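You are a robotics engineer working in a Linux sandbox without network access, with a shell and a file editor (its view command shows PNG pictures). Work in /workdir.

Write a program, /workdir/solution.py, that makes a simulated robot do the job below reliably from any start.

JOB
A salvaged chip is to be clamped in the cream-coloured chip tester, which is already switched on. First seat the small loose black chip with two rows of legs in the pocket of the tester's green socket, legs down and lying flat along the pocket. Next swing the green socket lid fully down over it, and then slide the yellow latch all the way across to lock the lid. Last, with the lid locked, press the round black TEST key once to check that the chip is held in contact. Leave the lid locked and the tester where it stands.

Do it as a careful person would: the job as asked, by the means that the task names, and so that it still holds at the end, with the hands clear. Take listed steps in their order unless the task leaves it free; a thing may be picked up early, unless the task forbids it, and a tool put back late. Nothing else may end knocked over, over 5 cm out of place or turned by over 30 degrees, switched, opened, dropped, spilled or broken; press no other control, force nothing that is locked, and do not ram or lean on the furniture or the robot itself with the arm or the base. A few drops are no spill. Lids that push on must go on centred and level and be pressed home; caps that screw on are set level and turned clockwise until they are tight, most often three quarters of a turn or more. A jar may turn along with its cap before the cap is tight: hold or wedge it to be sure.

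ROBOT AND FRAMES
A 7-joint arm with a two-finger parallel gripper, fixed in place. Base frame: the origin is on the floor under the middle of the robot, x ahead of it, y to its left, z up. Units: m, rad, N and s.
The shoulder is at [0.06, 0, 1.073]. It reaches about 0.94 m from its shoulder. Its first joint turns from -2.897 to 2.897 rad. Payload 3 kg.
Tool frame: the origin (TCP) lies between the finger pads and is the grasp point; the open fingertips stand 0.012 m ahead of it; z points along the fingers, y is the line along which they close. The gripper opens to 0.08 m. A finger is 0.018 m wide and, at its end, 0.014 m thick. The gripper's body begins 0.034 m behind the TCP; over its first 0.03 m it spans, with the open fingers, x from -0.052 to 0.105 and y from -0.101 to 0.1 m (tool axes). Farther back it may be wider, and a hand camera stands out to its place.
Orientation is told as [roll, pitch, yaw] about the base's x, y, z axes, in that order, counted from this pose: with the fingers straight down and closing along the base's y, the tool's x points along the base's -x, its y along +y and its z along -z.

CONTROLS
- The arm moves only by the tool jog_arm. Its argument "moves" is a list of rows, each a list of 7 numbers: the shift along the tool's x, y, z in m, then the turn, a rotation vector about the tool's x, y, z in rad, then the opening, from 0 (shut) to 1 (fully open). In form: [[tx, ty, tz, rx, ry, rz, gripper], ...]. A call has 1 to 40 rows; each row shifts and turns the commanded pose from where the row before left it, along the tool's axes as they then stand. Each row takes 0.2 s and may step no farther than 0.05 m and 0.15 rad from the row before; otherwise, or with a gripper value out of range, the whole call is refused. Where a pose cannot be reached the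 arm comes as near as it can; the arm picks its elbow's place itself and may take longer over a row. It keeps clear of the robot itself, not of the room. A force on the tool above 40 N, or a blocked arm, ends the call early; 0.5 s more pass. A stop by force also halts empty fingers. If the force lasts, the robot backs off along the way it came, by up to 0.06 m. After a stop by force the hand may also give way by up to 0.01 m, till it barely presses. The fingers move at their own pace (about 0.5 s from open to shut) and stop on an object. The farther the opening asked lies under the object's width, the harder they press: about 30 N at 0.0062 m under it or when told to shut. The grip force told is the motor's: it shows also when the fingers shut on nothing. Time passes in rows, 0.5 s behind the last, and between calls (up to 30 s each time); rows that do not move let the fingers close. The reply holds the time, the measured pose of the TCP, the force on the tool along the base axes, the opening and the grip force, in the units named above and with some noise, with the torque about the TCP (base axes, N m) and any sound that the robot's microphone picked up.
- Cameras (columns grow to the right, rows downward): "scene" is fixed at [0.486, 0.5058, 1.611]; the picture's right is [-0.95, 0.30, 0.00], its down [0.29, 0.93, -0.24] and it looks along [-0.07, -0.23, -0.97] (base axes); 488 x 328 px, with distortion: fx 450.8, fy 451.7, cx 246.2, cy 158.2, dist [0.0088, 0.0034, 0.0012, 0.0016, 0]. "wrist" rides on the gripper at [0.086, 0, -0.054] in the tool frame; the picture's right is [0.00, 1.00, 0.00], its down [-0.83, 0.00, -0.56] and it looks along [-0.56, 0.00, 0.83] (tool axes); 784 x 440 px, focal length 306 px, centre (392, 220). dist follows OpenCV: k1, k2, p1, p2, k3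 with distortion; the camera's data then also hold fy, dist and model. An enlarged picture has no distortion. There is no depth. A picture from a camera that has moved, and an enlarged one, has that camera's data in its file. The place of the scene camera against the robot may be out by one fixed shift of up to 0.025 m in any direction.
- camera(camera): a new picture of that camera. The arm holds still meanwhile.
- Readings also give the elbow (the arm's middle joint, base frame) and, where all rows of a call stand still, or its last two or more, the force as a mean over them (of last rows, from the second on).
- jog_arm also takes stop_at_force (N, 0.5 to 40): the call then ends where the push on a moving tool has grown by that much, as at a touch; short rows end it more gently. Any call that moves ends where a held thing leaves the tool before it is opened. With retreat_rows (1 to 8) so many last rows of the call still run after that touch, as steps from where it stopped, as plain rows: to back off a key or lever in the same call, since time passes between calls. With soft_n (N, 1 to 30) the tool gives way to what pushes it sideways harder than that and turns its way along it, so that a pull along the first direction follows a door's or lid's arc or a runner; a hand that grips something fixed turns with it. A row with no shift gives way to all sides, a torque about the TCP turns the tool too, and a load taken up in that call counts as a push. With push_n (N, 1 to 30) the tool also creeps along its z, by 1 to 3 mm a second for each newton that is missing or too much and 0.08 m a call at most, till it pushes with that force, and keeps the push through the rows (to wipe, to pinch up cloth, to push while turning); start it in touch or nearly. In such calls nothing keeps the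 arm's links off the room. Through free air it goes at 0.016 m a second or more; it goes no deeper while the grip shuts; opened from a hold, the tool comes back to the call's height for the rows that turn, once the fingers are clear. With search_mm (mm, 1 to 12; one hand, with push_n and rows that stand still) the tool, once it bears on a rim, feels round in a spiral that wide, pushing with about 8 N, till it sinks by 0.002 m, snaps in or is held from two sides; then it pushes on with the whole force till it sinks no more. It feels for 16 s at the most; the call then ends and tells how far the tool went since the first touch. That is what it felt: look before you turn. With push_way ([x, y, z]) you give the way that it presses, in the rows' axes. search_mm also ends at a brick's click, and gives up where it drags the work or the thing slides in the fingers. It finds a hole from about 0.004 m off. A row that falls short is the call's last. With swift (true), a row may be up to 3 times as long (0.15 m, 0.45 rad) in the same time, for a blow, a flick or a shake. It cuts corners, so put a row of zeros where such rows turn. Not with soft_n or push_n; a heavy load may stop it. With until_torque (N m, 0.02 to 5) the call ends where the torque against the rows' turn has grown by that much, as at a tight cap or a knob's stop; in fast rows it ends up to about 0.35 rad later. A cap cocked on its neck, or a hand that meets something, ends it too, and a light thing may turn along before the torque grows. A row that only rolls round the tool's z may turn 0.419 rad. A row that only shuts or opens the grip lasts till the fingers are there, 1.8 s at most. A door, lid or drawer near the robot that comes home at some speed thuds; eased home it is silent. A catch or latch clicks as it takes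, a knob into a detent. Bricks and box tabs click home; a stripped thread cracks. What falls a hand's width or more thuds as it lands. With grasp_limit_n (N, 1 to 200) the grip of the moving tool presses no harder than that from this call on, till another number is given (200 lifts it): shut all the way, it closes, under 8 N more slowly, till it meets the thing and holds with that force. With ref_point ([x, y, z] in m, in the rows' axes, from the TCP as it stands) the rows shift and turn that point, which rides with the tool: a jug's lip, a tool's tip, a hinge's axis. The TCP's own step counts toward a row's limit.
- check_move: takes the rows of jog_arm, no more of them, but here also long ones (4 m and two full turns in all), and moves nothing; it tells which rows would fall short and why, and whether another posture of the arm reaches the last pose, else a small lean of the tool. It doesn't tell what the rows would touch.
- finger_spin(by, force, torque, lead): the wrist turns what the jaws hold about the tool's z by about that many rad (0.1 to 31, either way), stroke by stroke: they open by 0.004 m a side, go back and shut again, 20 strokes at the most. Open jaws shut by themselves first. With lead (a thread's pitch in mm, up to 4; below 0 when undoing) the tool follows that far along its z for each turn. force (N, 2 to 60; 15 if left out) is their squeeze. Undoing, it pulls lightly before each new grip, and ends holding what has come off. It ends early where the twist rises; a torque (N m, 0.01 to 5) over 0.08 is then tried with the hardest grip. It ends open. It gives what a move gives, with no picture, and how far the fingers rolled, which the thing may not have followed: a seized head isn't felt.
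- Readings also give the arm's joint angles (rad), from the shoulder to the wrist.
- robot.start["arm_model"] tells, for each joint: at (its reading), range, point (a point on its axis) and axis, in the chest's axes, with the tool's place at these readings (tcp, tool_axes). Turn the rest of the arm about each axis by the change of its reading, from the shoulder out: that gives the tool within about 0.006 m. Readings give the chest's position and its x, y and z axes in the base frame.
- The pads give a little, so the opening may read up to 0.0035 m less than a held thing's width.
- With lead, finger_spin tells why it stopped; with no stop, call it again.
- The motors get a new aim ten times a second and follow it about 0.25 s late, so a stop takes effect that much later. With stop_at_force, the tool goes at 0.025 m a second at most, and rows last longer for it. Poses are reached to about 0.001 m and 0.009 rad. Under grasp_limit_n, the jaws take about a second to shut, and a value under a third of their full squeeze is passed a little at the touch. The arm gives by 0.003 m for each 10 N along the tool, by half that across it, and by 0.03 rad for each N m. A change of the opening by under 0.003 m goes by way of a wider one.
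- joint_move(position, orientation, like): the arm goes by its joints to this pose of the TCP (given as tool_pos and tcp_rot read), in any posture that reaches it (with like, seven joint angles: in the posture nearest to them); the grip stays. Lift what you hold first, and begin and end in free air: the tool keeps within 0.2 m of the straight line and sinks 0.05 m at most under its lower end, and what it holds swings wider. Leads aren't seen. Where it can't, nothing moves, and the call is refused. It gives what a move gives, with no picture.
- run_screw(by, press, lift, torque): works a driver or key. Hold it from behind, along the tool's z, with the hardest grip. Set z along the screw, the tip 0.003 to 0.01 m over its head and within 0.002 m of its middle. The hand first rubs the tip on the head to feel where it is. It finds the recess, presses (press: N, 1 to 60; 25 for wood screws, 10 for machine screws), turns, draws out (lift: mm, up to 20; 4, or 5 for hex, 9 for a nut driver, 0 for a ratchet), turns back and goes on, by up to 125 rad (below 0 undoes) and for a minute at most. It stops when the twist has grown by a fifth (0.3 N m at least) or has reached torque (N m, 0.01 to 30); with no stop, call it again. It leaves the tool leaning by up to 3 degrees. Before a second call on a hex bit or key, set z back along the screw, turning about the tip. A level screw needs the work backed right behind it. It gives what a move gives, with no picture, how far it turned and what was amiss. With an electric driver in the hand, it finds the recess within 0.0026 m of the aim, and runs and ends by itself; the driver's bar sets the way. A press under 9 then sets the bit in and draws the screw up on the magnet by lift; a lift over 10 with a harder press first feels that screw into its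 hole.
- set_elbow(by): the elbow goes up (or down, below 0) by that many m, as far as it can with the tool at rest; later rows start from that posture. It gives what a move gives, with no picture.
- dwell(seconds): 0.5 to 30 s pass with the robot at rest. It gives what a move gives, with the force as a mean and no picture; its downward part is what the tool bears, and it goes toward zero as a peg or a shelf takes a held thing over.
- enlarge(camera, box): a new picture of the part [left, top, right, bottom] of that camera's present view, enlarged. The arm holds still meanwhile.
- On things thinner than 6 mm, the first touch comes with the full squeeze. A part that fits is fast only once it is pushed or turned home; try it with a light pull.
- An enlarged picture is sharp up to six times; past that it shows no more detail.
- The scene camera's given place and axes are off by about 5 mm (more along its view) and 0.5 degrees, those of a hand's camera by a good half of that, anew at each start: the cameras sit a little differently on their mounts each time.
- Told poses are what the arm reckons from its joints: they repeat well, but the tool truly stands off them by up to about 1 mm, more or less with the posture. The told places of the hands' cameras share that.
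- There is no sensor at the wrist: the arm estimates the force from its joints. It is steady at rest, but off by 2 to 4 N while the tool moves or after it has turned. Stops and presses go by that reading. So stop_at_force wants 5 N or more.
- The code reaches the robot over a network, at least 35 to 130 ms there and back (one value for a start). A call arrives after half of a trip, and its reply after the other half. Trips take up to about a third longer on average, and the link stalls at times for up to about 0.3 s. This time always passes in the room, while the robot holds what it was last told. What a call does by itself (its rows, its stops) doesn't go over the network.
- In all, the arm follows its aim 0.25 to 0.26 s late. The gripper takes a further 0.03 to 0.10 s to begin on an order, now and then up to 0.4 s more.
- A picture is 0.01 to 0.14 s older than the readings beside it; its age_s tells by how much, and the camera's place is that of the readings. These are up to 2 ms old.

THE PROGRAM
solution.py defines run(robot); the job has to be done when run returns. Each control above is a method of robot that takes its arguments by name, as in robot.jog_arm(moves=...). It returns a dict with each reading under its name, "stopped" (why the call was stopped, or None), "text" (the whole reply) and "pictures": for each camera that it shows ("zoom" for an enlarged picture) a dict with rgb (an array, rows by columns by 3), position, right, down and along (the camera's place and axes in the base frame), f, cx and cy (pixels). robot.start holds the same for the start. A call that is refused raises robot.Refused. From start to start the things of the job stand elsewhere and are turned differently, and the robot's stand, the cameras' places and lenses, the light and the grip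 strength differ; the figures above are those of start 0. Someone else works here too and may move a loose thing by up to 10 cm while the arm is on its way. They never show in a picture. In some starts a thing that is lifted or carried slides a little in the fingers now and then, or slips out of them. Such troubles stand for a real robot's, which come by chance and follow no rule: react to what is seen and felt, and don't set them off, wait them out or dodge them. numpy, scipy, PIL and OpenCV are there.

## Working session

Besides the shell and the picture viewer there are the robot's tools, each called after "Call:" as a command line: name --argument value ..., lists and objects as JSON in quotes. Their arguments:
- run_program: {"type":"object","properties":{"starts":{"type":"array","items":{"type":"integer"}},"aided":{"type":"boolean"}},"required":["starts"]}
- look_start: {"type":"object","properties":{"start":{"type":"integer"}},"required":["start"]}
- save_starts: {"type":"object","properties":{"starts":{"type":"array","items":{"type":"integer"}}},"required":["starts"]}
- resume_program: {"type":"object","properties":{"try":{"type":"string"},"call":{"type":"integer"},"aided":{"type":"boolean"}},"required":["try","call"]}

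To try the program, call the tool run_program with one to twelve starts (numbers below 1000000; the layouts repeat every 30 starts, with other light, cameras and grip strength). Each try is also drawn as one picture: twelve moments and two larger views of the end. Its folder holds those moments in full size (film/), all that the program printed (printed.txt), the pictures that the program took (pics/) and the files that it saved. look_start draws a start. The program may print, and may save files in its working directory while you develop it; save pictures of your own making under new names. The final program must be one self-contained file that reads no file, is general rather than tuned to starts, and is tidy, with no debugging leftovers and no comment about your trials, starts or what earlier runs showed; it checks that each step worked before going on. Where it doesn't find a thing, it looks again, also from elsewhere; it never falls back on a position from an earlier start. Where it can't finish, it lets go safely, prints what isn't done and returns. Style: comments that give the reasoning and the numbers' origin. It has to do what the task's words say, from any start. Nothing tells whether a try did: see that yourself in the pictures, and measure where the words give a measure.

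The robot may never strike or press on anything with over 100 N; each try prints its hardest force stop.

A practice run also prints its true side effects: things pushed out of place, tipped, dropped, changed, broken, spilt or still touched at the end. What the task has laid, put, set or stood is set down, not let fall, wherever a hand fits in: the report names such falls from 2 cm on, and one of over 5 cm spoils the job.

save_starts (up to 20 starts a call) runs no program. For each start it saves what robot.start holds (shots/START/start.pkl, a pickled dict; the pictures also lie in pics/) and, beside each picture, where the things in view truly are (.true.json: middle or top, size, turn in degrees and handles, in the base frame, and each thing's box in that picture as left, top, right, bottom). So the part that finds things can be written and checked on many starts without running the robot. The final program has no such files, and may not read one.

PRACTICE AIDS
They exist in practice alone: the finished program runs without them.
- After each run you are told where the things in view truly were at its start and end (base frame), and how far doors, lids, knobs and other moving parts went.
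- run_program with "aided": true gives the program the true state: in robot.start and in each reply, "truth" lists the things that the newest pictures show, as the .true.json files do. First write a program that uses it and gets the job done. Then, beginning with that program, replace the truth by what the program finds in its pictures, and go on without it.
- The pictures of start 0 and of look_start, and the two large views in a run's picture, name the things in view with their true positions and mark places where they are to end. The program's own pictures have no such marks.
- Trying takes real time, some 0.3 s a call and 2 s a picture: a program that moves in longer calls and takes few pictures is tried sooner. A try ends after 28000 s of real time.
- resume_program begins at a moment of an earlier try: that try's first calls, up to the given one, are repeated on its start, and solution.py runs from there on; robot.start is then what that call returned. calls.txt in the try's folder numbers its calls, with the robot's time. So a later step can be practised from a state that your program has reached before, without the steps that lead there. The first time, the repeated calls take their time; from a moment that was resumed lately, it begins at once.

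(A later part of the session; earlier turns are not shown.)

```bash
cd /workdir && cat dev/build.sh && ls dev/src runs | tail -50 && wc -l dev/src/*.py
```

```text
#!/bin/bash
# build.sh [final | extra.py ...]
cd /workdir
if [ "$1" = final ]; then cat dev/src/*.py > solution.py; else cat dev/src/*.py dev/debug.py "$@" > solution.py; fi
python -c "import solution" && wc -l solution.py
014_start1
014_start10
014_start14
014_start2
014_start25
014_start3
014_start5
014_start8
015_start10
015_start11
015_start12
015_start13
015_start15
015_start25
015_start6
015_start9
016_start14
016_start16
016_start17
016_start2
016_start20
016_start25
017_start18
017_start19
017_start21
017_start22
017_start23
017_start24
017_start26
017_start27
017_start28
017_start29
017_start55
018_start21
018_start29
018_start8
019_start0
019_start11
019_start13
019_start22
019_start24
019_start29
020_start0
020_start11
020_start13
020_start29
021_start13
021_start21
021_start24
021_start29
  217 dev/src/10_core.py
  137 dev/src/20_shapes.py
  185 dev/src/30_find.py
  181 dev/src/40_arm.py
  196 dev/src/50_plan.py
  456 dev/src/60_job.py
 1372 total
```

```bash
cd /workdir && cat dev/src/10_core.py dev/src/20_shapes.py
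```

```text
import contextlib
import dataclasses
import functools
import itertools

import cv2
import numpy as np
from scipy import ndimage
from scipy.spatial.transform import Rotation

MM = 1e-3
DEG = np.pi / 180
UP = np.array([0.0, 0.0, 1.0])


class Stuck(Exception):
    """A step cannot be finished."""


# ---------------------------------------------------------------- geometry

def mm(*values):
    return np.array(values, float) * MM


def turn(vector):
    return cv2.Rodrigues(np.array(vector, float))[0]


def turn_vector(matrix):
    return Rotation.from_matrix(matrix).as_rotvec()


def wrap(angle, period=2 * np.pi):
    return (angle + period / 2) % period - period / 2


class Pose:
    """Axes R (as columns) and origin p of one frame in another."""

    def __init__(self, R, p):
        self.R, self.p = np.array(R, float), np.array(p, float)

    @staticmethod
    def level(yaw, p):
        return Pose(turn([0, 0, yaw]), p)

    def __call__(self, points):
        return np.asarray(points) @ self.R.T + self.p

    def __matmul__(self, other):
        return Pose(self.R @ other.R, self(other.p))

    def inverse(self):
        return Pose(self.R.T, -self.R.T @ self.p)

    def nudged(self, step):
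        """Shifted by step[:3] and turned by step[3:], both in its own axes."""
        return self @ Pose(turn(step[3:]), step[:3])

    def shifted(self, shift):
        return Pose(self.R, self.p + shift)

    @property
    def yaw(self):
        return np.arctan2(self.R[1, 0], self.R[0, 0])

    @property
    def slant(self):
        return np.arccos(np.clip(self.R[2, 2], -1, 1))


class View:
    """A picture with its camera; pose replaces the camera place that was told."""

    def __init__(self, picture, pose=None):
        self.rgb = np.asarray(picture["rgb"], np.float32)
        axes = np.array([picture["right"], picture["down"], picture["along"]]).T
        self.pose = pose or Pose(turn(turn_vector(axes)), picture["position"])
        self.focal = np.array([picture["f"], picture.get("fy", picture["f"])])
        # The told centre counts from the picture's corner, arrays from a pixel's middle.
        self.centre = np.array([picture["cx"], picture["cy"]]) - 0.5
        self.dist = picture.get("dist")
        self.size = np.array(self.rgb.shape[1::-1])

    def project(self, points):
        local = (np.asarray(points) - self.pose.p) @ self.pose.R
        xy = local[..., :2] / np.maximum(local[..., 2:], 1e-3)
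        if self.dist is not None:
            k1, k2, p1, p2, k3 = self.dist[:5]
            x, y = xy[..., 0], xy[..., 1]
            r2 = np.minimum(x * x + y * y, 1.0)  # the polynomial folds back outside the view
            gain = 1 + r2 * (k1 + r2 * (k2 + r2 * k3))
            xy = np.stack([x * gain + 2 * p1 * x * y + p2 * (r2 + 2 * x * x),
                           y * gain + p1 * (r2 + 2 * y * y) + 2 * p2 * x * y], -1)
        return xy * self.focal + self.centre

    def inside(self, pixels, margin=0):
        return ((pixels >= margin) & (pixels <= self.size - 1 - margin)).all(-1)

    def pixels_per_m(self, point):
        return self.focal[0] / max((point - self.pose.p) @ self.pose.R[:, 2], 1e-3)

    def colours(self, points):
        """Colours at a 2-D array of points, and which of the points are in view."""
        pixels = self.project(points).astype(np.float32)
        rgb = cv2.remap(self.rgb, pixels, None, cv2.INTER_LINEAR, borderMode=cv2.BORDER_REPLICATE)
        return rgb, self.inside(pixels)

    def along_ray(self, point, z):
        """The point at height z that lies on the same line of sight."""
        ray = point - self.pose.p
        return self.pose.p + ray * (z - self.pose.p[2]) / ray[2]


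def plane_grid(pose, half_x, half_y, cell):
    """Points that cover a rectangle in a frame's xy plane; rows run along its y."""
    nx, ny = int(round(half_x / cell)), int(round(half_y / cell))
    x, y = np.meshgrid(np.arange(-nx, nx + 1) * cell, np.arange(-ny, ny + 1) * cell)
    return pose(np.stack([x, y, np.zeros_like(x)], -1))


# ---------------------------------------------------------------- fitting shapes to edges

class Edges:
    """Sample points on a shape's edges.

    Each has the way along its edge, the way to the edge's bright side, and the mix of red, green
    and blue in which that side is the brighter one.
    """

    def __init__(self, table):
        self.table = np.reshape(table, (-1, 4, 3))
        self.points, self.along, self.bright, self.mix = self.table.transpose(1, 0, 2)

    @staticmethod
    def on_lines(lines, spacing, mix):
        table = []
        for start, end, bright in lines:
            length = np.linalg.norm(end - start)
            count = max(1, int(round(length / spacing)))
            table += [[start + (end - start) * (i + 0.5) / count, (end - start) / length, bright, mix]
                      for i in range(count)]
        return Edges(table)

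    def __add__(self, other):
        return Edges(np.concatenate([self.table, other.table]))

    def __getitem__(self, chosen):
        return Edges(self.table[chosen])


def find_edges(view, pose, edges, reach):
    """Looks across each expected edge, up to reach (m), for the step from dark to bright.

    Returns the pixels found, the edges' normals in the picture and a weight for each.
    """
    at = view.project(pose(edges.points))
    along = view.project(pose(edges.points + 1e-4 * edges.along)) - at
    along /= np.linalg.norm(along, axis=1, keepdims=True) + 1e-12
    normal = along[:, ::-1] * [1, -1]
    bright = view.project(pose(edges.points + 1e-4 * edges.bright)) - at
    normal *= np.sign((normal * bright).sum(1, keepdims=True))
    span = max(3, int(np.ceil(reach * view.pixels_per_m(pose(edges.points.mean(0))))))
    offsets = np.arange(-span - 4, span + 5)
    pixels = (at[:, None, None] + offsets[None, :, None, None] * normal[:, None, None]
              + np.arange(-2, 3)[None, None, :, None] * along[:, None, None])
    rgb = np.stack([ndimage.map_coordinates(view.rgb[..., channel], [pixels[..., 1], pixels[..., 0]],
                                            order=1, mode="nearest").mean(2) for channel in range(3)], -1)
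    slope = ndimage.gaussian_filter1d((rgb * edges.mix[:, None]).sum(2), 1.2, axis=1, order=1)
    # Judged against the local brightness, so that an edge in shadow counts as much as a lit one.
    contrast = slope / (ndimage.gaussian_filter1d(rgb.mean(2), 1.5, axis=1) + 15)
    peak = (slope >= np.roll(slope, 1, 1)) & (slope > np.roll(slope, -1, 1)) & (abs(offsets) <= span)
    score = np.where(peak, contrast, 0) * (1 - 0.5 * (offsets / span) ** 2)
    rows, best = np.arange(len(at)), np.clip(score.argmax(1), 1, len(offsets) - 2)
    before, top, after = (slope[rows, best + i] for i in (-1, 0, 1))
    shift = offsets[best] + np.clip(0.5 * (after - before) / np.maximum(2 * top - before - after, 1e-6), -1, 1)
    weight = np.clip((score[rows, best] - 0.02) / 0.04, 0, 1) * view.inside(at, 4)
    return at + shift[:, None] * normal, normal, weight


def fit_pose(sights, pose, doubt, reach):
    """Moves a shape till its edges lie on those in the pictures.

    sights pairs each view with the Edges to be seen in it; doubt tells how far each of the six
    freedoms (the shape's own axes) may be off; reach is how far off the edges may be at first.
    Returns the pose and the share of the edge points that were found within 0.2 mm of it.
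    """
    if any(len(edges.points) < 30 for _, edges in sights):  # too little shows to tell anything by
        return pose, 0.0
    step = np.zeros(6)
    prior = np.diag(1 / np.asarray(doubt, float) ** 2)
    scatter = 0.15 * MM  # of one edge point, generous because neighbours err together
    reaches = [reach]
    while reaches[-1] > 0.4 * MM:
        reaches.append(reaches[-1] * 0.6)
    for reach in reaches + reaches[-1:]:
        found = [find_edges(view, pose.nudged(step), edges, reach) for view, edges in sights]
        weight = np.concatenate([f[2] for f in found])

        def misses(trial):
            moved = pose.nudged(trial)
            return np.concatenate([
                ((view.project(moved(edges.points)) - pixels) * normal).sum(1)
                / view.pixels_per_m(pose(edges.points.mean(0)))
                for (view, edges), (pixels, normal, _) in zip(sights, found)])

        miss = misses(step)
        jacobian = np.array([misses(step + 1e-6 * unit) - miss for unit in np.eye(6)]).T / 1e-6
        for softness in (1.0, 0.5, 0.25, 0.25):
            trust = weight / (1 + (miss / (softness * reach)) ** 2) ** 2 / scatter ** 2
            change = -np.linalg.solve(jacobian.T @ (jacobian * trust[:, None]) + prior,
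                                      jacobian.T @ (trust * miss) + prior @ step)
            step, miss = step + change, miss + jacobian @ change
    return pose.nudged(step), float(np.mean((weight > 0.3) & (abs(miss) < 0.2 * MM)))


# ---------------------------------------------------------------- the things' shapes
# All sizes were measured in enlarged pictures and are given in mm.

RED = (1.0, 0.0, 0.0)  # wood and case against the black finger pads
NOT_GREEN = (2.0, -1.5, 0.0)  # case against green plastic, even where that has a white gloss
NOT_BLACK = (-0.3, 1.3, 0.0)  # wood, case, metal and green plastic against the chip's body


def box(x, y, z):
    """The eight corners of a box, from its three ranges in mm."""
    return mm(*itertools.product(x, y, z))


# The chip is a DIP-16. Its frame has the origin between its feet and x along its body.
CHIP_BODY = box((-9.73, 9.73), (-3.23, 3.23), (2.8, 6.45))
LEG_PLACES = 2.525 * np.arange(-3.5, 4)
CHIP_SHOULDERS = [box((x - 0.78, x + 0.78), (3.23 * side, 4.08 * side), (2.72, 4.86))
                  for side in (-1, 1) for x in LEG_PLACES]
CHIP_PINS = [box((x - 0.33, x + 0.33), (3.7 * side, 4.08 * side), (0, 2.72)) for side in (-1, 1) for x in LEG_PLACES]
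CHIP = box((-9.73, 9.73), (-4.08, 4.08), (0, 6.45))
CHIP_FEET = CHIP[CHIP[:, 2] == 0]
CHIP_MIDDLE = CHIP_BODY.mean(0)

# The tester's frame has the origin on the pocket's floor, which is the top of the case;
# x points to the right and y to the back.
CASE_HEIGHT = 34 * MM
RIM = 3 * MM
CASE = box((-62, 62), (-80, 70), (-34, 0))
SOCKET = box((-20, 20), (-12, 12), (0, 3))
POCKET_FRONT = box((-20, 20), (-12, -4.5), (0, 3))
HINGE = box((-27, 27), (11, 23), (0, 13))
LID_FOOT = box((-21, 21), (15, 26), (5, 35))  # the open lid leans back by 10 degrees
LID_HEAD = box((-21, 21), (20, 38), (35, 58))
OPEN_LATCH = box((-41, -21), (-25, -13), (0, 19.5))
SWITCH = box((-32, -18), (-66, -54), (0, 10))
TRIMMER = box((35, 53), (-8, 10), (0, 7))
KEY_TOP = mm(35, -57, 3)
DISPLAY = mm(0, 40, 1)

# The hand camera's nominal axes (right, down, along) and place in the tool's frame.
CAMERA = Pose(turn([0, -34.215 * DEG, 0]) @ turn([0, 0, 90 * DEG]), mm(86.3, 0, -54.5))


def rolled(angle):
    """The chip's frame after it has rolled about its body's long axis."""
    axes = turn([angle, 0, 0])
    return Pose(axes, CHIP_MIDDLE - axes @ CHIP_MIDDLE)


def footing(chip, low=-np.inf, high=np.inf):
    """The pose that the chip would have if it stood upright where it lies, between two heights."""
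    return Pose.level(chip.yaw, np.r_[chip(CHIP_MIDDLE)[:2], np.clip(chip(CHIP)[:, 2].min(), low, high)])


def depth_within(points, corners, view):
    """How far (m) points seem to lie inside a box's outline in a view; below 0 outside."""
    hull = cv2.convexHull(view.project(corners).astype(np.float32))
    depth = [cv2.pointPolygonTest(hull, pixel, True) for pixel in view.project(points).tolist()]
    return np.array(depth) / view.pixels_per_m(corners.mean(0))


def outline(corners, rounding, view, pose, spacing, mix):
    """The edges round a dark box with rounded corners, as a view sees it."""
    eye, middle = pose.inverse()(view.pose.p), corners.mean(0)
    core = corners - rounding * np.sign(corners - middle)
    pixels = view.project(pose(core)).astype(np.float32)
    order = cv2.convexHull(pixels, returnPoints=False)[:, 0]
    lines = []
    for i, j in zip(order, np.roll(order, -1)):
        if np.linalg.norm(pixels[i] - pixels[j]) > 0.9 * MM * view.pixels_per_m(pose.p):
            out = np.cross(core[i] - core[j], core[i] - eye)
            out *= np.sign(out @ (core[i] - middle)) / np.linalg.norm(out)
            lines.append((core[i] + rounding * out, core[j] + rounding * out, out))
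    return Edges.on_lines(lines, spacing, mix)


def clear_of(edges, boxes, margin, view, pose):
    """Leaves out the edge points that have one of the boxes (base frame) in front or behind."""
    for corners in boxes:
        edges = edges[depth_within(pose(edges.points), corners, view) < -margin]
    return edges


def chip_edges(view, pose, others=()):
    """The black body against what lies behind it, and the bright legs against the body."""
    eye = pose.inverse()(view.pose.p)
    # A row of legs covers some of the body only when the camera is well over on its side,
    # and their thin ends do so only when the chip is seen from below.
    legs = [leg for leg in CHIP_SHOULDERS + (CHIP_PINS if eye[2] < 0 else [])
            if np.sign(leg[0, 1]) * (eye[1] - leg[0, 1]) > 0.1 * eye[2]]
    edges = outline(CHIP_BODY, 0.75 * MM, view, pose, 0.4 * MM, NOT_BLACK)
    edges = clear_of(edges, map(pose, legs), 0.2 * MM, view, pose)
    edges = clear_of(edges, others, 0.7 * MM, view, pose)
    for leg in legs:
        rim = outline(leg, 0, view, pose, 0.4 * MM, np.negative(NOT_BLACK))
        edges += rim[depth_within(pose(rim.points), pose(CHIP_BODY), view) > 0.4 * MM]
    return edges


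def chip_front_edges(view, pose, others=()):
    """The chip as the hand camera sees it at the socket: low from the front, with bright legs.

    The tops of the shoulders are left out, since there they mirror now bright and now dark things.
    """
    lines = []
    for x, side in itertools.product(LEG_PLACES, (-1, 1)):
        corners = [mm(x + side * half, -4.08, z)
                   for half, z in ((0, 4.86), (0.78, 4.86), (0.78, 2.72), (0.33, 2.72), (0.33, 0), (0, 0))]
        lines += [(a, b, side * np.cross((0, 1, 0), b - a)) for a, b in zip(corners, corners[1:])]
    body = outline(CHIP_BODY, 0.75 * MM, view, pose, 0.4 * MM, NOT_BLACK)
    body = clear_of(body, [pose(s) for s in CHIP_SHOULDERS], 0.2 * MM, view, pose)
    return clear_of(body + Edges.on_lines(lines, 1 * MM, NOT_BLACK), others, 0.5 * MM, view, pose)


def socket_edges(view, tester, others=()):
    edges = outline(SOCKET, 0.5 * MM, view, tester, 1 * MM, NOT_GREEN)
    return clear_of(edges, [tester(OPEN_LATCH), *others], 0.7 * MM, view, tester)


def pad_edges(side):
    """The edges of one black pad of the wide open gripper, in the tool's frame."""
    def at(x, y, z):
        return mm(x, side * (40 + y), z)

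    return Edges.on_lines([(at(8.1, 0.8, 9.86), at(8.1, 8.6, 10.06), (0, 0, 1)),
                           (at(8.77, 9.42, 6.85), at(8.77, 9.42, -5.15), (0, side, 0)),
                           (at(8.0, 8.07, -6.1), at(-7.0, 8.07, -6.1), (0, side, 0)),
                           (at(-8.07, 7.3, -6.19), at(-8.07, 0.6, -6.01), (-1, 0, 0)),
                           (at(-8.07, -0.3, -5.35), at(-8.07, -0.3, -0.15), (0, -side, 0))], 0.8 * MM, RED)


def fingertips(gap):
    """The slim ends of the two fingers, in the tool's frame."""
    inner = gap / MM / 2
    return [box((-9, 9), (side * inner, side * (inner + 14)), (-6, 12)) for side in (-1, 1)]
```

```bash
cd /workdir && cat dev/src/30_find.py dev/src/40_arm.py
```

```text
# ---------------------------------------------------------------- finding things

LEVEL = [2 * MM] * 3 + [0.2 * DEG] * 2 + [8 * DEG]  # the doubt in the pose of a thing that stands flat
LOOSE = [2 * MM] * 3 + [8 * DEG] * 3  # and of one that may be tilted


def shade_and_tints(rgb):
    """Brightness, redness and yellowness on a log scale, where light and colour cast only add constants."""
    r, g, b = np.moveaxis(np.log(rgb + 10), -1, 0)
    return np.stack([(r + g + b) / 3, r - g, g - b], -1).astype(np.float32)


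def tester_sketch(yaw, cell):
    """The tester on the bench as seen from above, painted in plain colours."""
    half = round(0.09 / cell) * cell
    x, y, _ = np.moveaxis(plane_grid(Pose.level(-yaw, (0, 0, 0)), half, half, cell / 2), -1, 0) / MM

    def patch(left, right, front, back):
        return (left <= x) & (x <= right) & (front <= y) & (y <= back)

    sketch = np.full((*x.shape, 3), (190, 150, 100), np.float32)
    for where, colour in [(patch(-61, 61, -79, 69), (210, 205, 185)),  # case
                          (patch(-36, 36, 28, 52), (150, 165, 150)),  # display
                          (patch(-20, 20, -12, 32), (50, 120, 100)),  # socket and lid
                          (patch(-10, 10, -4, 4), (170, 165, 130)),  # pocket
                          (patch(-40, -28, -24, -14), (210, 180, 60)),  # latch
                          (patch(-40, -31, -65, -55), (50, 50, 50)),  # the switch's slot
                          (patch(-31, -19, -65, -55), (210, 80, 70)),  # switch
                          (np.hypot(x - 44, y - 1) < 9, (110, 140, 210)),  # trimmer
                          (np.hypot(x - 35, y + 57) < 11, (70, 70, 65))]:  # TEST key
        sketch[where] = colour
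    return cv2.pyrDown(sketch)


def find_tester(view, around, half, yaws, cell):
    """The best match of the sketch within half (m) of a point, as its correlation and pose."""
    grid = plane_grid(Pose.level(0, around), half + 0.09, half + 0.09, cell)
    seen = cv2.split(shade_and_tints(cv2.GaussianBlur(view.colours(grid)[0], (0, 0), 0.7)))
    matches = []
    for yaw in yaws:
        sketch = cv2.split(shade_and_tints(tester_sketch(yaw, cell)))
        score = np.mean([cv2.matchTemplate(a, b, cv2.TM_CCOEFF_NORMED) for a, b in zip(seen, sketch)], 0)
        border = len(sketch[0]) // 2
        places = grid[border:-border, border:-border]
        score *= view.inside(view.project(places))
        best = np.unravel_index(score.argmax(), score.shape)
        matches.append((score[best], Pose.level(yaw, places[best])))
    return max(matches, key=lambda match: match[0])


def ring_colours(view, middle, radius):
    angles = np.arange(0, 360, 4) * DEG
    ring = middle + radius * np.stack([np.cos(angles), np.sin(angles), 0 * angles], -1)
    return shade_and_tints(view.colours(ring[None])[0][0])


def plainness(view, middle):
    """The share of a ring round a place that has one colour: a loose chip lies by itself."""
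    colours = ring_colours(view, middle, 17 * MM)
    return np.mean((abs(colours - np.median(colours, 0)) < (0.25, 0.08, 0.12)).all(1))


def bare_wood(view, middle, radius):
    """A mask of the pixels that show the bench, whose colour is taken from a ring on it."""
    off = shade_and_tints(cv2.GaussianBlur(view.rgb, (0, 0), 1)) - np.median(ring_colours(view, middle, radius), 0)
    # Shadows and highlights change the shade much and the tints little.
    wood = ((off > (-1.0, -0.11, -0.15)) & (off < (0.7, 0.10, 0.17))).all(-1).astype(np.uint8)
    # Specks, burn marks and leads are too thin to be in the hand's way.
    return cv2.morphologyEx(cv2.medianBlur(wood, 5), cv2.MORPH_CLOSE, np.ones((7, 7)))


def dark_bars(view, around, half, cell, count):
    """The places within half (m) of a point that look most like the chip's body, as chip poses.

    A place scores by how much darker it is than the least bright of its four sides, so cables
    and the edges of large dark things, which go on past the ends, score nothing.
    """
    grid = plane_grid(Pose.level(0, around + CHIP_MIDDLE), half + 0.015, half + 0.015, cell)
    rgb, in_view = view.colours(grid)
    shade = np.log(rgb[..., :2].mean(-1) + 10)
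    yaws = np.arange(0, 180, 7.5) * DEG
    scores = []
    for yaw in yaws:
        x, y, _ = np.moveaxis(plane_grid(Pose.level(-yaw, (0, 0, 0)), 0.016, 0.016, cell), -1, 0) / MM
        parts = [(abs(x) < 9.3) & (abs(y) < 2.8)]
        parts += [(abs(x - 12.2 * side) < 2.2) & (abs(y) < 2.8) for side in (-1, 1)]
        parts += [(abs(x) < 9.3) & (abs(y - 5.8 * side) < 2.2) for side in (-1, 1)]
        body, *sides = [cv2.filter2D(shade, -1, part / part.sum()) for part in parts]
        scores.append(np.min(sides, 0) - body)
    score = np.max(scores, 0) * in_view * (abs(grid - around)[..., :2].max(-1) <= half)
    peaks = np.argwhere((score == ndimage.maximum_filter(score, int(0.02 / cell))) & (score > 0.15))
    peaks = sorted(map(tuple, peaks), key=lambda peak: -score[peak] * plainness(view, grid[peak]) ** 5)
    return [Pose.level(yaws[np.argmax([s[peak] for s in scores])], grid[peak] - CHIP_MIDDLE)
            for peak in peaks[:count]]


def fit_shape(shape, view, pose, doubt, reach, others=()):
    """Fits a shape twice, since which of its edges show depends on where it is."""
    for reach in (reach, 0.6 * MM):
        pose, share = fit_pose([(view, shape(view, pose, others))], pose, doubt, reach)
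    return pose, share


def best_fit(fits):
    return max(fits, key=lambda fit: fit[1])


def fit_chip(shape, view, guesses, doubt, others=()):
    """The best fit of the chip from some guesses, as its pose and the share of its edges found."""
    def fit(guess):
        return fit_shape(shape, view, guess, doubt, 1.2 * MM, others)

    # The legs all look alike, so a fit may have locked on one leg off.
    first = best_fit(map(fit, guesses))
    return best_fit([first] + [fit(first[0].nudged(mm(step, 0, 0, 0, 0, 0))) for step in (-2.54, 2.54)])


def fit_loose_chip(view, guesses, others):
    """Fits the chip standing on its legs, or failing that, leaning, on its side or on its back."""
    upright = fit_chip(chip_edges, view, guesses, LEVEL, others)
    if not 0.2 < upright[1] < 0.8:
        return upright
    tipped = [guesses[0].nudged(mm(0, aside, 0, 0, 0, 0)) @ rolled(roll * DEG)
              for aside in (0, -1.2, 1.2) for roll in (-118, -90, -45, -22, 22, 45, 90, 118, 180)]
    chip, share = fit_chip(chip_edges, view, tipped, LOOSE, others)
    return (chip, share) if share > upright[1] + 0.1 else upright  # more freedom always fits a little better


def with_notch(view, chip):
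    """The chip's pose, turned end for end if that is needed to have its notch at -x."""
    def shade(x, y, half_x):
        patch = plane_grid(chip.nudged(mm(x, y, 6.45, 0, 0, 0)), half_x * MM, 0.5 * MM, 0.1 * MM)
        return view.colours(patch)[0].mean()

    def signs(end):
        """The notch is darker than the top beside it, and the upper line of print is the longer one."""
        return shade(7 * end, 0, 0.4) - shade(8.8 * end, 0, 0.3) + shade(3 * end, -1.1 * end, 1.8)

    return chip if signs(-1) > signs(1) else chip @ Pose.level(np.pi, (0, 0, 0))


def middle_of_colour(view, tester, height, test):
    """The middle (tester's frame) and the area of what passes a colour test, taken to lie at a height on the tester."""
    grid = plane_grid(Pose.level(0, height * UP), 55 * MM, 45 * MM, 0.5 * MM)
    rgb, in_view = view.colours(tester(grid))
    colours = shade_and_tints(rgb)
    # Tints count from those of the case, which makes up most of the brighter half.
    case = np.median(colours[colours[..., 0] >= np.median(colours[..., 0])], 0)
    labels, count = ndimage.label(test(*np.moveaxis(colours - case, -1, 0)[1:]) & in_view)
    if count == 0:
        return np.zeros(3), 0.0
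    patch = grid[labels == np.bincount(labels[labels > 0]).argmax()]
    return patch.mean(0), len(patch) * (0.5 * MM) ** 2


def read_display(view, tester):
    """The word that the display shows, or None. The words' widths are in mm; the letters are 15 mm high."""
    cell = 0.4
    rgb = view.colours(tester(plane_grid(Pose.level(0, DISPLAY), 40 * MM, 15 * MM, cell * MM)))[0]
    ink = cv2.GaussianBlur(-rgb[::-1].mean(-1), (0, 0), 1.5)

    def likeness(word, width):
        sample = cv2.putText(np.zeros((120, 500), np.uint8), word, (20, 90), cv2.FONT_HERSHEY_SIMPLEX, 3, 255, 11)
        left, top, across, down = cv2.boundingRect(sample)
        sample = cv2.resize(sample[top:top + down, left:left + across], (int(width / cell), int(15 / cell)))
        sample = cv2.GaussianBlur(np.pad(sample, 4).astype(np.float32), (0, 0), 1.5)
        return cv2.matchTemplate(ink, sample, cv2.TM_CCOEFF_NORMED).max(), word

    score, word = max(likeness(*entry) for entry in (("5.0 V", 52.5), ("PASS", 58), ("PINS", 51), ("EMPTY", 62)))
    return word if score > 0.45 else None


def locate_camera(views):
    """The hand camera's true place on the tool, from its views of the two open finger pads.

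    The views come with the nominal place. The true one is off by some millimetres, which is
    many times the chip's play in the pocket.
    """
    sights = [(view, pad_edges(side)) for view, side in zip(views, (-1, 1))]
    guesses = [np.zeros(3)] + [7 * MM * sign * axis for axis in CAMERA.R.T for sign in (-1, 1)]
    fits = [fit_pose(sights, Pose.level(0, guess), [6 * MM] * 3 + [0.3 * DEG] * 3, 5 * MM) for guess in guesses]
    pads, share = max(fits, key=lambda fit: fit[1])
    return pads.inverse() @ CAMERA, share


# ---------------------------------------------------------------- the arm

FINGERS_DOWN = np.diag([-1.0, 1.0, -1.0])
TIP = mm(0, 0, 12)
FULL_GAP = 80 * MM
TOUCH = 8  # N: twice the error of the force reading
SHOULDER = np.array([0.06, 0.0, 1.073])


def hand(heading, tilt, tip):
    """The tool's pose with its fingertips at tip and its camera looking along heading.

    A tilt above 0 leans the hand away from the camera's side, so the camera looks more steeply down.
    """
    axes = turn([0, 0, heading]) @ turn([0, tilt, 0]) @ FINGERS_DOWN
    return Pose(axes, tip - axes @ TIP)


def level_tilt(held):
    """The hand's tilt at which a thing is level that it holds in this pose."""
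    return np.arctan2(held.R[0, 2], -held.R[2, 2])


def bearing(point):
    return np.arctan2(point[1] - SHOULDER[1], point[0] - SHOULDER[0])


def twist(tool):
    """About the last joint's angle from the middle of its range (2.9 rad either way)."""
    return wrap(bearing(tool.p) - np.arctan2(-tool.R[0, 1], tool.R[1, 1]) + 45 * DEG)


def wrist(tool):
    """Where the forearm ends: by the arm's model, 207 mm behind the TCP and 88 mm to the shoulder's side."""
    aside = tool.inverse()(SHOULDER) * (1, 1, 0)
    return tool(mm(0, 0, -207) + 88 * MM * aside / np.linalg.norm(aside))


def stretch(tool):
    """From shoulder to wrist. The arm is straight at 0.719 m."""
    return np.linalg.norm(wrist(tool) - SHOULDER)


def within_reach(tool, limit=0.7):
    """The pose, drawn toward the robot if the arm would be stretched beyond the limit."""
    while stretch(tool) > limit:
        tool = tool.shifted(turn(bearing(tool.p) * UP) @ mm(-2, 0, 0))
    return tool


def between(start, goal, step, turn_step):
    """Poses that take the fingertips straight to a goal, turning the way that the last joint allows."""
    spin = wrap(bearing(goal.p) - bearing(start.p)) - (twist(goal) - twist(start))
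    lean = turn_vector(start.R.T @ turn(-spin * UP) @ goal.R)
    way = goal(TIP) - start(TIP)
    count = int(max(np.linalg.norm(way) / step, (abs(spin) + np.linalg.norm(lean)) / turn_step)) + 1
    limit = max(0.71, stretch(start), stretch(goal)) + 0.1 * MM
    for part in np.arange(1, count + 1) / count:
        axes = turn(part * spin * UP) @ start.R @ turn(part * lean)
        yield within_reach(Pose(axes, start(TIP) + part * way - axes @ TIP), limit)


def along(poses, step, turn_step):
    return [pose for start, goal in zip(poses, poses[1:]) for pose in between(start, goal, step, turn_step)]


class Arm:
    """Moves and pictures in terms of poses.

    Rows shift the commanded pose, and here they always lead from the measured pose to the goal.
    So asking for the same goal again takes out what friction in the joints has left over.
    """

    def __init__(self, robot):
        self.robot = robot
        self.camera = CAMERA
        self.opening = 1.0
        self.note(robot.start)

    def note(self, reply):
        axes = Rotation.from_euler("xyz", reply["tcp_rot"]).as_matrix() @ FINGERS_DOWN
        self.tool = Pose(axes, reply["tool_pos"])
        self.gap = reply["width"]
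        self.stopped = reply.get("stopped")
        self.fell_short = "out of reach" in reply["text"]
        self.clicked = "click" in reply["text"]

    def jog(self, rows, **options):
        self.note(self.robot.jog_arm(moves=[[*map(float, row), self.opening] for row in rows], **options))

    def rows_to(self, goals, speed):
        rows, at = [], self.tool
        poses = along([at, *goals], 0.2 * speed, 0.14)  # a row takes 0.2 s
        for pose in along([at, *poses], 0.045, 0.145):  # and may step 0.05 m and 0.15 rad
            step = at.inverse() @ pose
            rows.append(np.r_[step.p.round(4), turn_vector(step.R).round(3)])
            at = at.nudged(rows[-1])
        return rows

    def move(self, *goals, speed=0.2, **options):
        """Goes through the goals; tells whether it got there without a stop."""
        rows = self.rows_to(goals, speed)
        for first in range(0, len(rows), 40):
            self.jog(rows[first:first + 40], **options)
            if self.stopped or self.fell_short:
                return False
        return True

    def feel(self, goal):
        """Moves slowly and stops at a touch."""
        return self.move(goal, speed=0.025, stop_at_force=TOUCH)

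    def shift(self, shift, **options):
        return self.move(self.tool.shifted(shift), **options)

    def land(self, goal):
        """Comes down on a pose, again and again until the sticking joints happen to stop at its height.

        Tells whether the way was free: friction alone leaves the hand no more than about 1 mm short.
        """
        self.move(goal, speed=0.005)
        lowered = 0.0
        for _ in range(8):
            miss = goal.p - self.tool.p
            lowered -= 0.6 * miss[2]
            # Where 2 mm more do not help, the fingertips already stand on something.
            if (abs(miss) < mm(1, 1, 0.4)).all() or lowered > 2 * MM or miss[2] < -2.2 * MM:
                break
            self.move(self.tool.shifted(3 * MM * UP), self.tool.shifted(0.6 * miss), speed=0.005)
        return miss[2] > -2.2 * MM

    def rise_to(self, z):
        if self.tool(TIP)[2] < z - 2 * MM:
            self.shift((z - self.tool(TIP)[2]) * UP, speed=0.1)

    def rest(self, rows=2, **options):
        self.jog(np.zeros((rows, 6)), **options)

    def open(self, gap):
        self.opening = gap / FULL_GAP
        self.rest(3)

    def shut(self, force, gap=0.0):
        self.opening = gap / FULL_GAP
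        self.rest(10, grasp_limit_n=force)

    def view(self, picture):
        """A hand camera's picture, with the camera at its true place on the tool."""
        view = View(picture)
        # A picture tells the tool's axes with more digits than a reading does.
        self.tool = Pose(view.pose.R @ CAMERA.R.T, self.tool.p)
        view.pose = self.tool @ self.camera
        return view

    def enlarge(self, camera, whole, point, zoom):
        half = whole.size / zoom / 2
        middle = np.clip(whole.project(point), half, whole.size - half)
        frame = np.r_[middle - half, middle + half].tolist()
        return self.robot.enlarge(camera=camera, box=frame)["pictures"]["zoom"]

    def look(self, point=None, zoom=6):
        """The hand camera's whole view, or a close-up of a point."""
        self.rest()  # the arm creeps on for a moment after a move
        if point is None:
            return self.view(self.robot.camera(camera="wrist")["pictures"]["wrist"])
        whole = View(self.robot.start["pictures"]["wrist"], self.tool @ self.camera)
        return self.view(self.enlarge("wrist", whole, point, zoom))

    def fingers(self):
        return [self.tool(corners) for corners in fingertips(self.gap)]

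    def calibrate(self):
        """Finds the hand camera's true place; the fingers must be wide open before something bright."""
        whole = View(self.robot.start["pictures"]["wrist"], CAMERA)
        views = [View(self.enlarge("wrist", whole, mm(0, 45 * side, 2), 3), CAMERA) for side in (-1, 1)]
        camera, share = locate_camera(views)
        if share > 0.8:
            self.camera = camera
        return share > 0.8
```

```bash
cd /workdir && cat dev/src/50_plan.py
```

```text
# ---------------------------------------------------------------- planning grips and ways

# In the socket the hand stands in front of the open lid, with the camera to the front. More upright
# than this it would touch the lid; flatter, the camera could no longer judge the socket.
SEATING_TILTS = (-19 * DEG, -1 * DEG)
BEST_TILT = -9 * DEG
# On the bench the camera limits the tilt one way, and the gripper's body the other.
TILTS = np.array([-21, -17, -13, -9, -5, 5, 15, 25, 35, 45]) * DEG


def skin(corners, spacing):
    """Points all over a box's surface."""
    low, high = corners.min(0), corners.max(0)
    axes = [np.linspace(a, b, int(np.ceil((b - a) / spacing)) + 1) for a, b in zip(low, high)]
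    points = np.stack(np.meshgrid(*axes), -1).reshape(-1, 3)
    return points[((points == low) | (points == high)).any(1)]


HAND_SKIN = np.concatenate([skin(box((-22, 22), (-102, 102), (-90, -34)), 11 * MM),  # the gripper's body
                            skin(box((22, 105), (-22, 22), (-80, -49)), 11 * MM),  # the camera
                            skin(box((-52, -22), (-27, 27), (-80, -50)), 11 * MM),  # its bracket
                            skin(box((-50, 50), (-50, 50), (-260, -90)), 25 * MM)])  # the last joint
FOREARM_SKIN = skin(box((-60, 200), (-90, 90), (-55, 55)), 25 * MM)
SIGHT = np.linspace(CAMERA.p, TIP + mm(25, 0, -12), 12)  # from the camera to the near end of a chip


@functools.cache
def finger_skin(gap):
    """Points on the fingers, also on their way from wide open to shut.

    A finger is 14 mm thick at its end and grows to 27 mm toward the body.
    """
    inner = gap / MM / 2
    steps = [box((-11, 11), (side * inner, side * (inner + thick)), z)
             for side in (-1, 1) for thick, z in ((18, (-12, -6)), (22, (-18, -12)), (27, (-34, -18)))]
    on_the_way = [finger_skin(gap - 20 * MM)] if gap > 40 * MM else []
    return np.concatenate([skin(corners, 9 * MM) for corners in fingertips(gap) + steps] + on_the_way)


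@dataclasses.dataclass
class Grip:
    """A way to take the chip: the tool's pose in the chip's frame, and what the fingers close on."""
    pose: Pose
    by_ends: bool
    can_seat: bool
    cost: float
    rakes: bool = False

    @property
    def gap(self):
        return min(FULL_GAP, 2 * abs(self.pose.inverse()(CHIP)[:, 1]).max() + (7 if self.by_ends else 10) * MM)

    @property
    def force(self):
        """The body takes a firm grip, the legs only a light one."""
        return 18 if self.by_ends else 8


def grips():
    """All grips worth trying. One that cannot seat the chip costs a second pick-up on top."""
    # Askew, the pads turn the chip square if they close on its sides, and else hold it by two corners.
    for quarter, skew, tilt, offset in itertools.product(range(4), range(-30, 31, 15), TILTS, range(-8, 9, 2)):
        by_ends = quarter % 2 == 1
        if by_ends and abs(offset) > 4:
            continue
        can_seat = quarter == 1 and skew == offset == 0 and SEATING_TILTS[0] < tilt < SEATING_TILTS[1]
        # The pads' flat ends are 13 mm wide. For seating, 2.4 mm of leg stay free below their lower edge.
        height = (2.4 if by_ends and abs(tilt) < 20 * DEG else 1.2) + 6.5 * abs(np.sin(tilt))
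        # A steeply tilted pad grips with that lower edge, which lies to one side of its middle.
        forward = offset - 5 * np.sin(tilt)
        pose = Pose.level((90 * quarter + skew) * DEG, (0, 0, 0)) @ hand(0, tilt, mm(forward, 0, height))
        cost = (4 * (not can_seat) + (not by_ends) + abs(tilt - BEST_TILT) / (15 * DEG)
                + abs(skew) / 15 + abs(offset) / 2)
        grip = Grip(pose, by_ends, can_seat, cost)
        yield grip
        if tilt == TILTS[-1]:
            # Wide open, one finger reaches some millimetres farther out, and rakes the chip in as it shuts.
            for side in (-1, 1):
                aside = side * (FULL_GAP - grip.gap) / 2 * pose.R[:, 1]
                yield Grip(pose.shifted(aside), by_ends, False, cost + 2, rakes=True)


class Room:
    """What is known of the free space round the tester.

    There is no depth, but a line of sight that ends on bare wood, or on the tester, has met nothing else.
    """

    def __init__(self, tester):
        self.tester = tester
        self.masks = []

    @property
    def bench(self):
        return self.tester.p[2] - CASE_HEIGHT

    def remember(self, view, middle, radius):
        """Takes in a view; a ring of that radius round middle must lie mostly on bare wood."""
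        mask = bare_wood(view, np.r_[middle[:2], self.bench], radius)
        for part in (CASE, LID_FOOT, LID_HEAD):
            if ((self.tester(part) - view.pose.p) @ view.pose.R[:, 2] > 0.02).all():
                cv2.fillConvexPoly(mask, cv2.convexHull(view.project(self.tester(part)).astype(np.int32)), 1)
        self.masks.append((view, mask))

    def unseen(self, points):
        """Those of the points that no view has shown to be free."""
        for view, mask in self.masks:
            column, row = view.project(points).T
            points = points[ndimage.map_coordinates(mask, [row, column], order=0) == 0]
        return points

    def clearance(self, points, parts=(CASE, HINGE, LID_FOOT, LID_HEAD, OPEN_LATCH, SWITCH, TRIMMER)):
        local = self.tester.inverse()(points)
        return min(np.linalg.norm(local - np.clip(local, part.min(0), part.max(0)), axis=-1).min() for part in parts)

    def risk(self, tool, gap):
        """0 for a pose that is easy to reach and seen to be free, infinite for one that is ruled out."""
        if stretch(tool) > 0.719 or abs(twist(tool)) > 2.7:
            return np.inf
        to_shoulder = (SHOULDER - wrist(tool)) / stretch(tool)
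        forearm = Pose(turn((bearing(wrist(tool)) + np.pi) * UP) @ turn([0, -np.arcsin(to_shoulder[2]), 0]), wrist(tool))
        bulk, fingers = np.concatenate([tool(HAND_SKIN), forearm(FOREARM_SKIN)]), tool(finger_skin(gap))
        # The fingertips may come as near to the tester's top as they do to the bench.
        lifted = fingers + 3 * MM * UP * (fingers[:, 2].min() > self.tester.p[2] - 2 * MM)
        clearance = min(self.clearance(bulk), self.clearance(lifted), bulk[:, 2].min() - self.bench)
        if clearance < 0.5 * MM:
            return np.inf
        points = np.concatenate([bulk, fingers])
        # Most things on a bench are low: an unseen point counts for less the higher it is.
        heights = self.unseen(points[points[:, 2] < self.bench + 0.12])[:, 2] - self.bench
        return (2 * np.log1p(np.exp(-heights / 0.025).sum()) + max(0, 4 * MM / clearance - 0.5)
                + max(0, stretch(tool) - 0.705) / (3 * MM) + 4 * (self.clearance(tool(SIGHT)) == 0))

    def safest_grip(self, chip, options):
        """The grip with the least cost and risk, and that sum."""
        best, least = None, np.inf
        for grip in sorted(options, key=lambda grip: grip.cost):
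            if grip.cost >= least:
                break
            total = grip.cost + self.risk(chip @ grip.pose, grip.gap)
            if total < least:
                best, least = grip, total
        return best, least

    def free_spot(self, chip, grip):
        """A pose on bare wood, near the chip, where this grip can set it down and a seating grip take it."""
        options = [g for g in grips() if g.can_seat and g.cost < 0.1]
        spots = plane_grid(Pose.level(0, np.r_[chip.p[:2], self.bench]), 0.3, 0.3, 0.025).reshape(-1, 3)
        best, least = None, np.inf
        for spot in sorted(spots, key=lambda spot: np.linalg.norm(spot - chip.p)):
            far = np.linalg.norm(spot - chip.p) / 0.1
            if far >= least:
                break
            patch = plane_grid(Pose.level(0, spot), 0.03, 0.03, 0.01).reshape(-1, 3)
            if len(self.unseen(patch)) or self.clearance(patch) < 0.01:
                continue
            for eighths in range(-3, 5):
                pose = Pose.level(chip.yaw + eighths * 45 * DEG, spot)
                total = far + abs(eighths) / 8 + self.risk(pose @ grip.pose, grip.gap)
                if total < least:
                    total += self.safest_grip(pose, options)[1]
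                if total < least:
                    best, least = pose, total
        if best is None:
            raise Stuck("there is no free spot to set the chip down")
        return best

    def way(self, start, goal, gap):
        """Waypoints that carry the chip from start to above goal, round the lid, latch and switch.

        With the fingertips 16 mm over the case and the hand upright, its body passes 4 mm above the
        lid, and the chip is never as much as 5 cm above what it would fall on.
        """
        ends = [pose.shifted((self.tester.p[2] + 16 * MM - pose(TIP)[2]) * UP) for pose in (start, goal)]
        corners = self.tester(mm((-80, -95, 16), (20, -95, 16), (80, -35, 16), (80, 85, 16), (-80, 85, 16)))
        routes = [np.array([ends[0](TIP), *via, ends[1](TIP)])
                  for count in range(4) for via in itertools.permutations(corners, count)]

        def run_up(route):
            return np.r_[0, np.cumsum(np.linalg.norm(np.diff(route, axis=0), axis=1) + 1e-6)]

        def upright(point, angle):
            """Far out, the hand keeps as much of its first tilt as it needs to reach."""
            poses = [hand(bearing(point) + 45 * DEG - angle, part * np.arcsin(start.R[2, 0]), point)
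                     for part in np.linspace(0, 1, 6)]
            return next((pose for pose in poses if stretch(pose) < 0.705), poses[-1])

        for route in sorted(routes, key=lambda route: run_up(route)[-1]):
            twists = twist(start) + (twist(goal) - twist(start)) * run_up(route) / run_up(route)[-1]
            poses = [ends[0], *map(upright, route, twists), ends[1]]
            if all(self.clearance(pose(finger_skin(gap))) > 7 * MM and self.clearance(pose(HAND_SKIN)) > 3 * MM
                   for pose in along(poses, 6 * MM, 0.1)):
                return poses
        raise Stuck("there is no free way for the chip")
```

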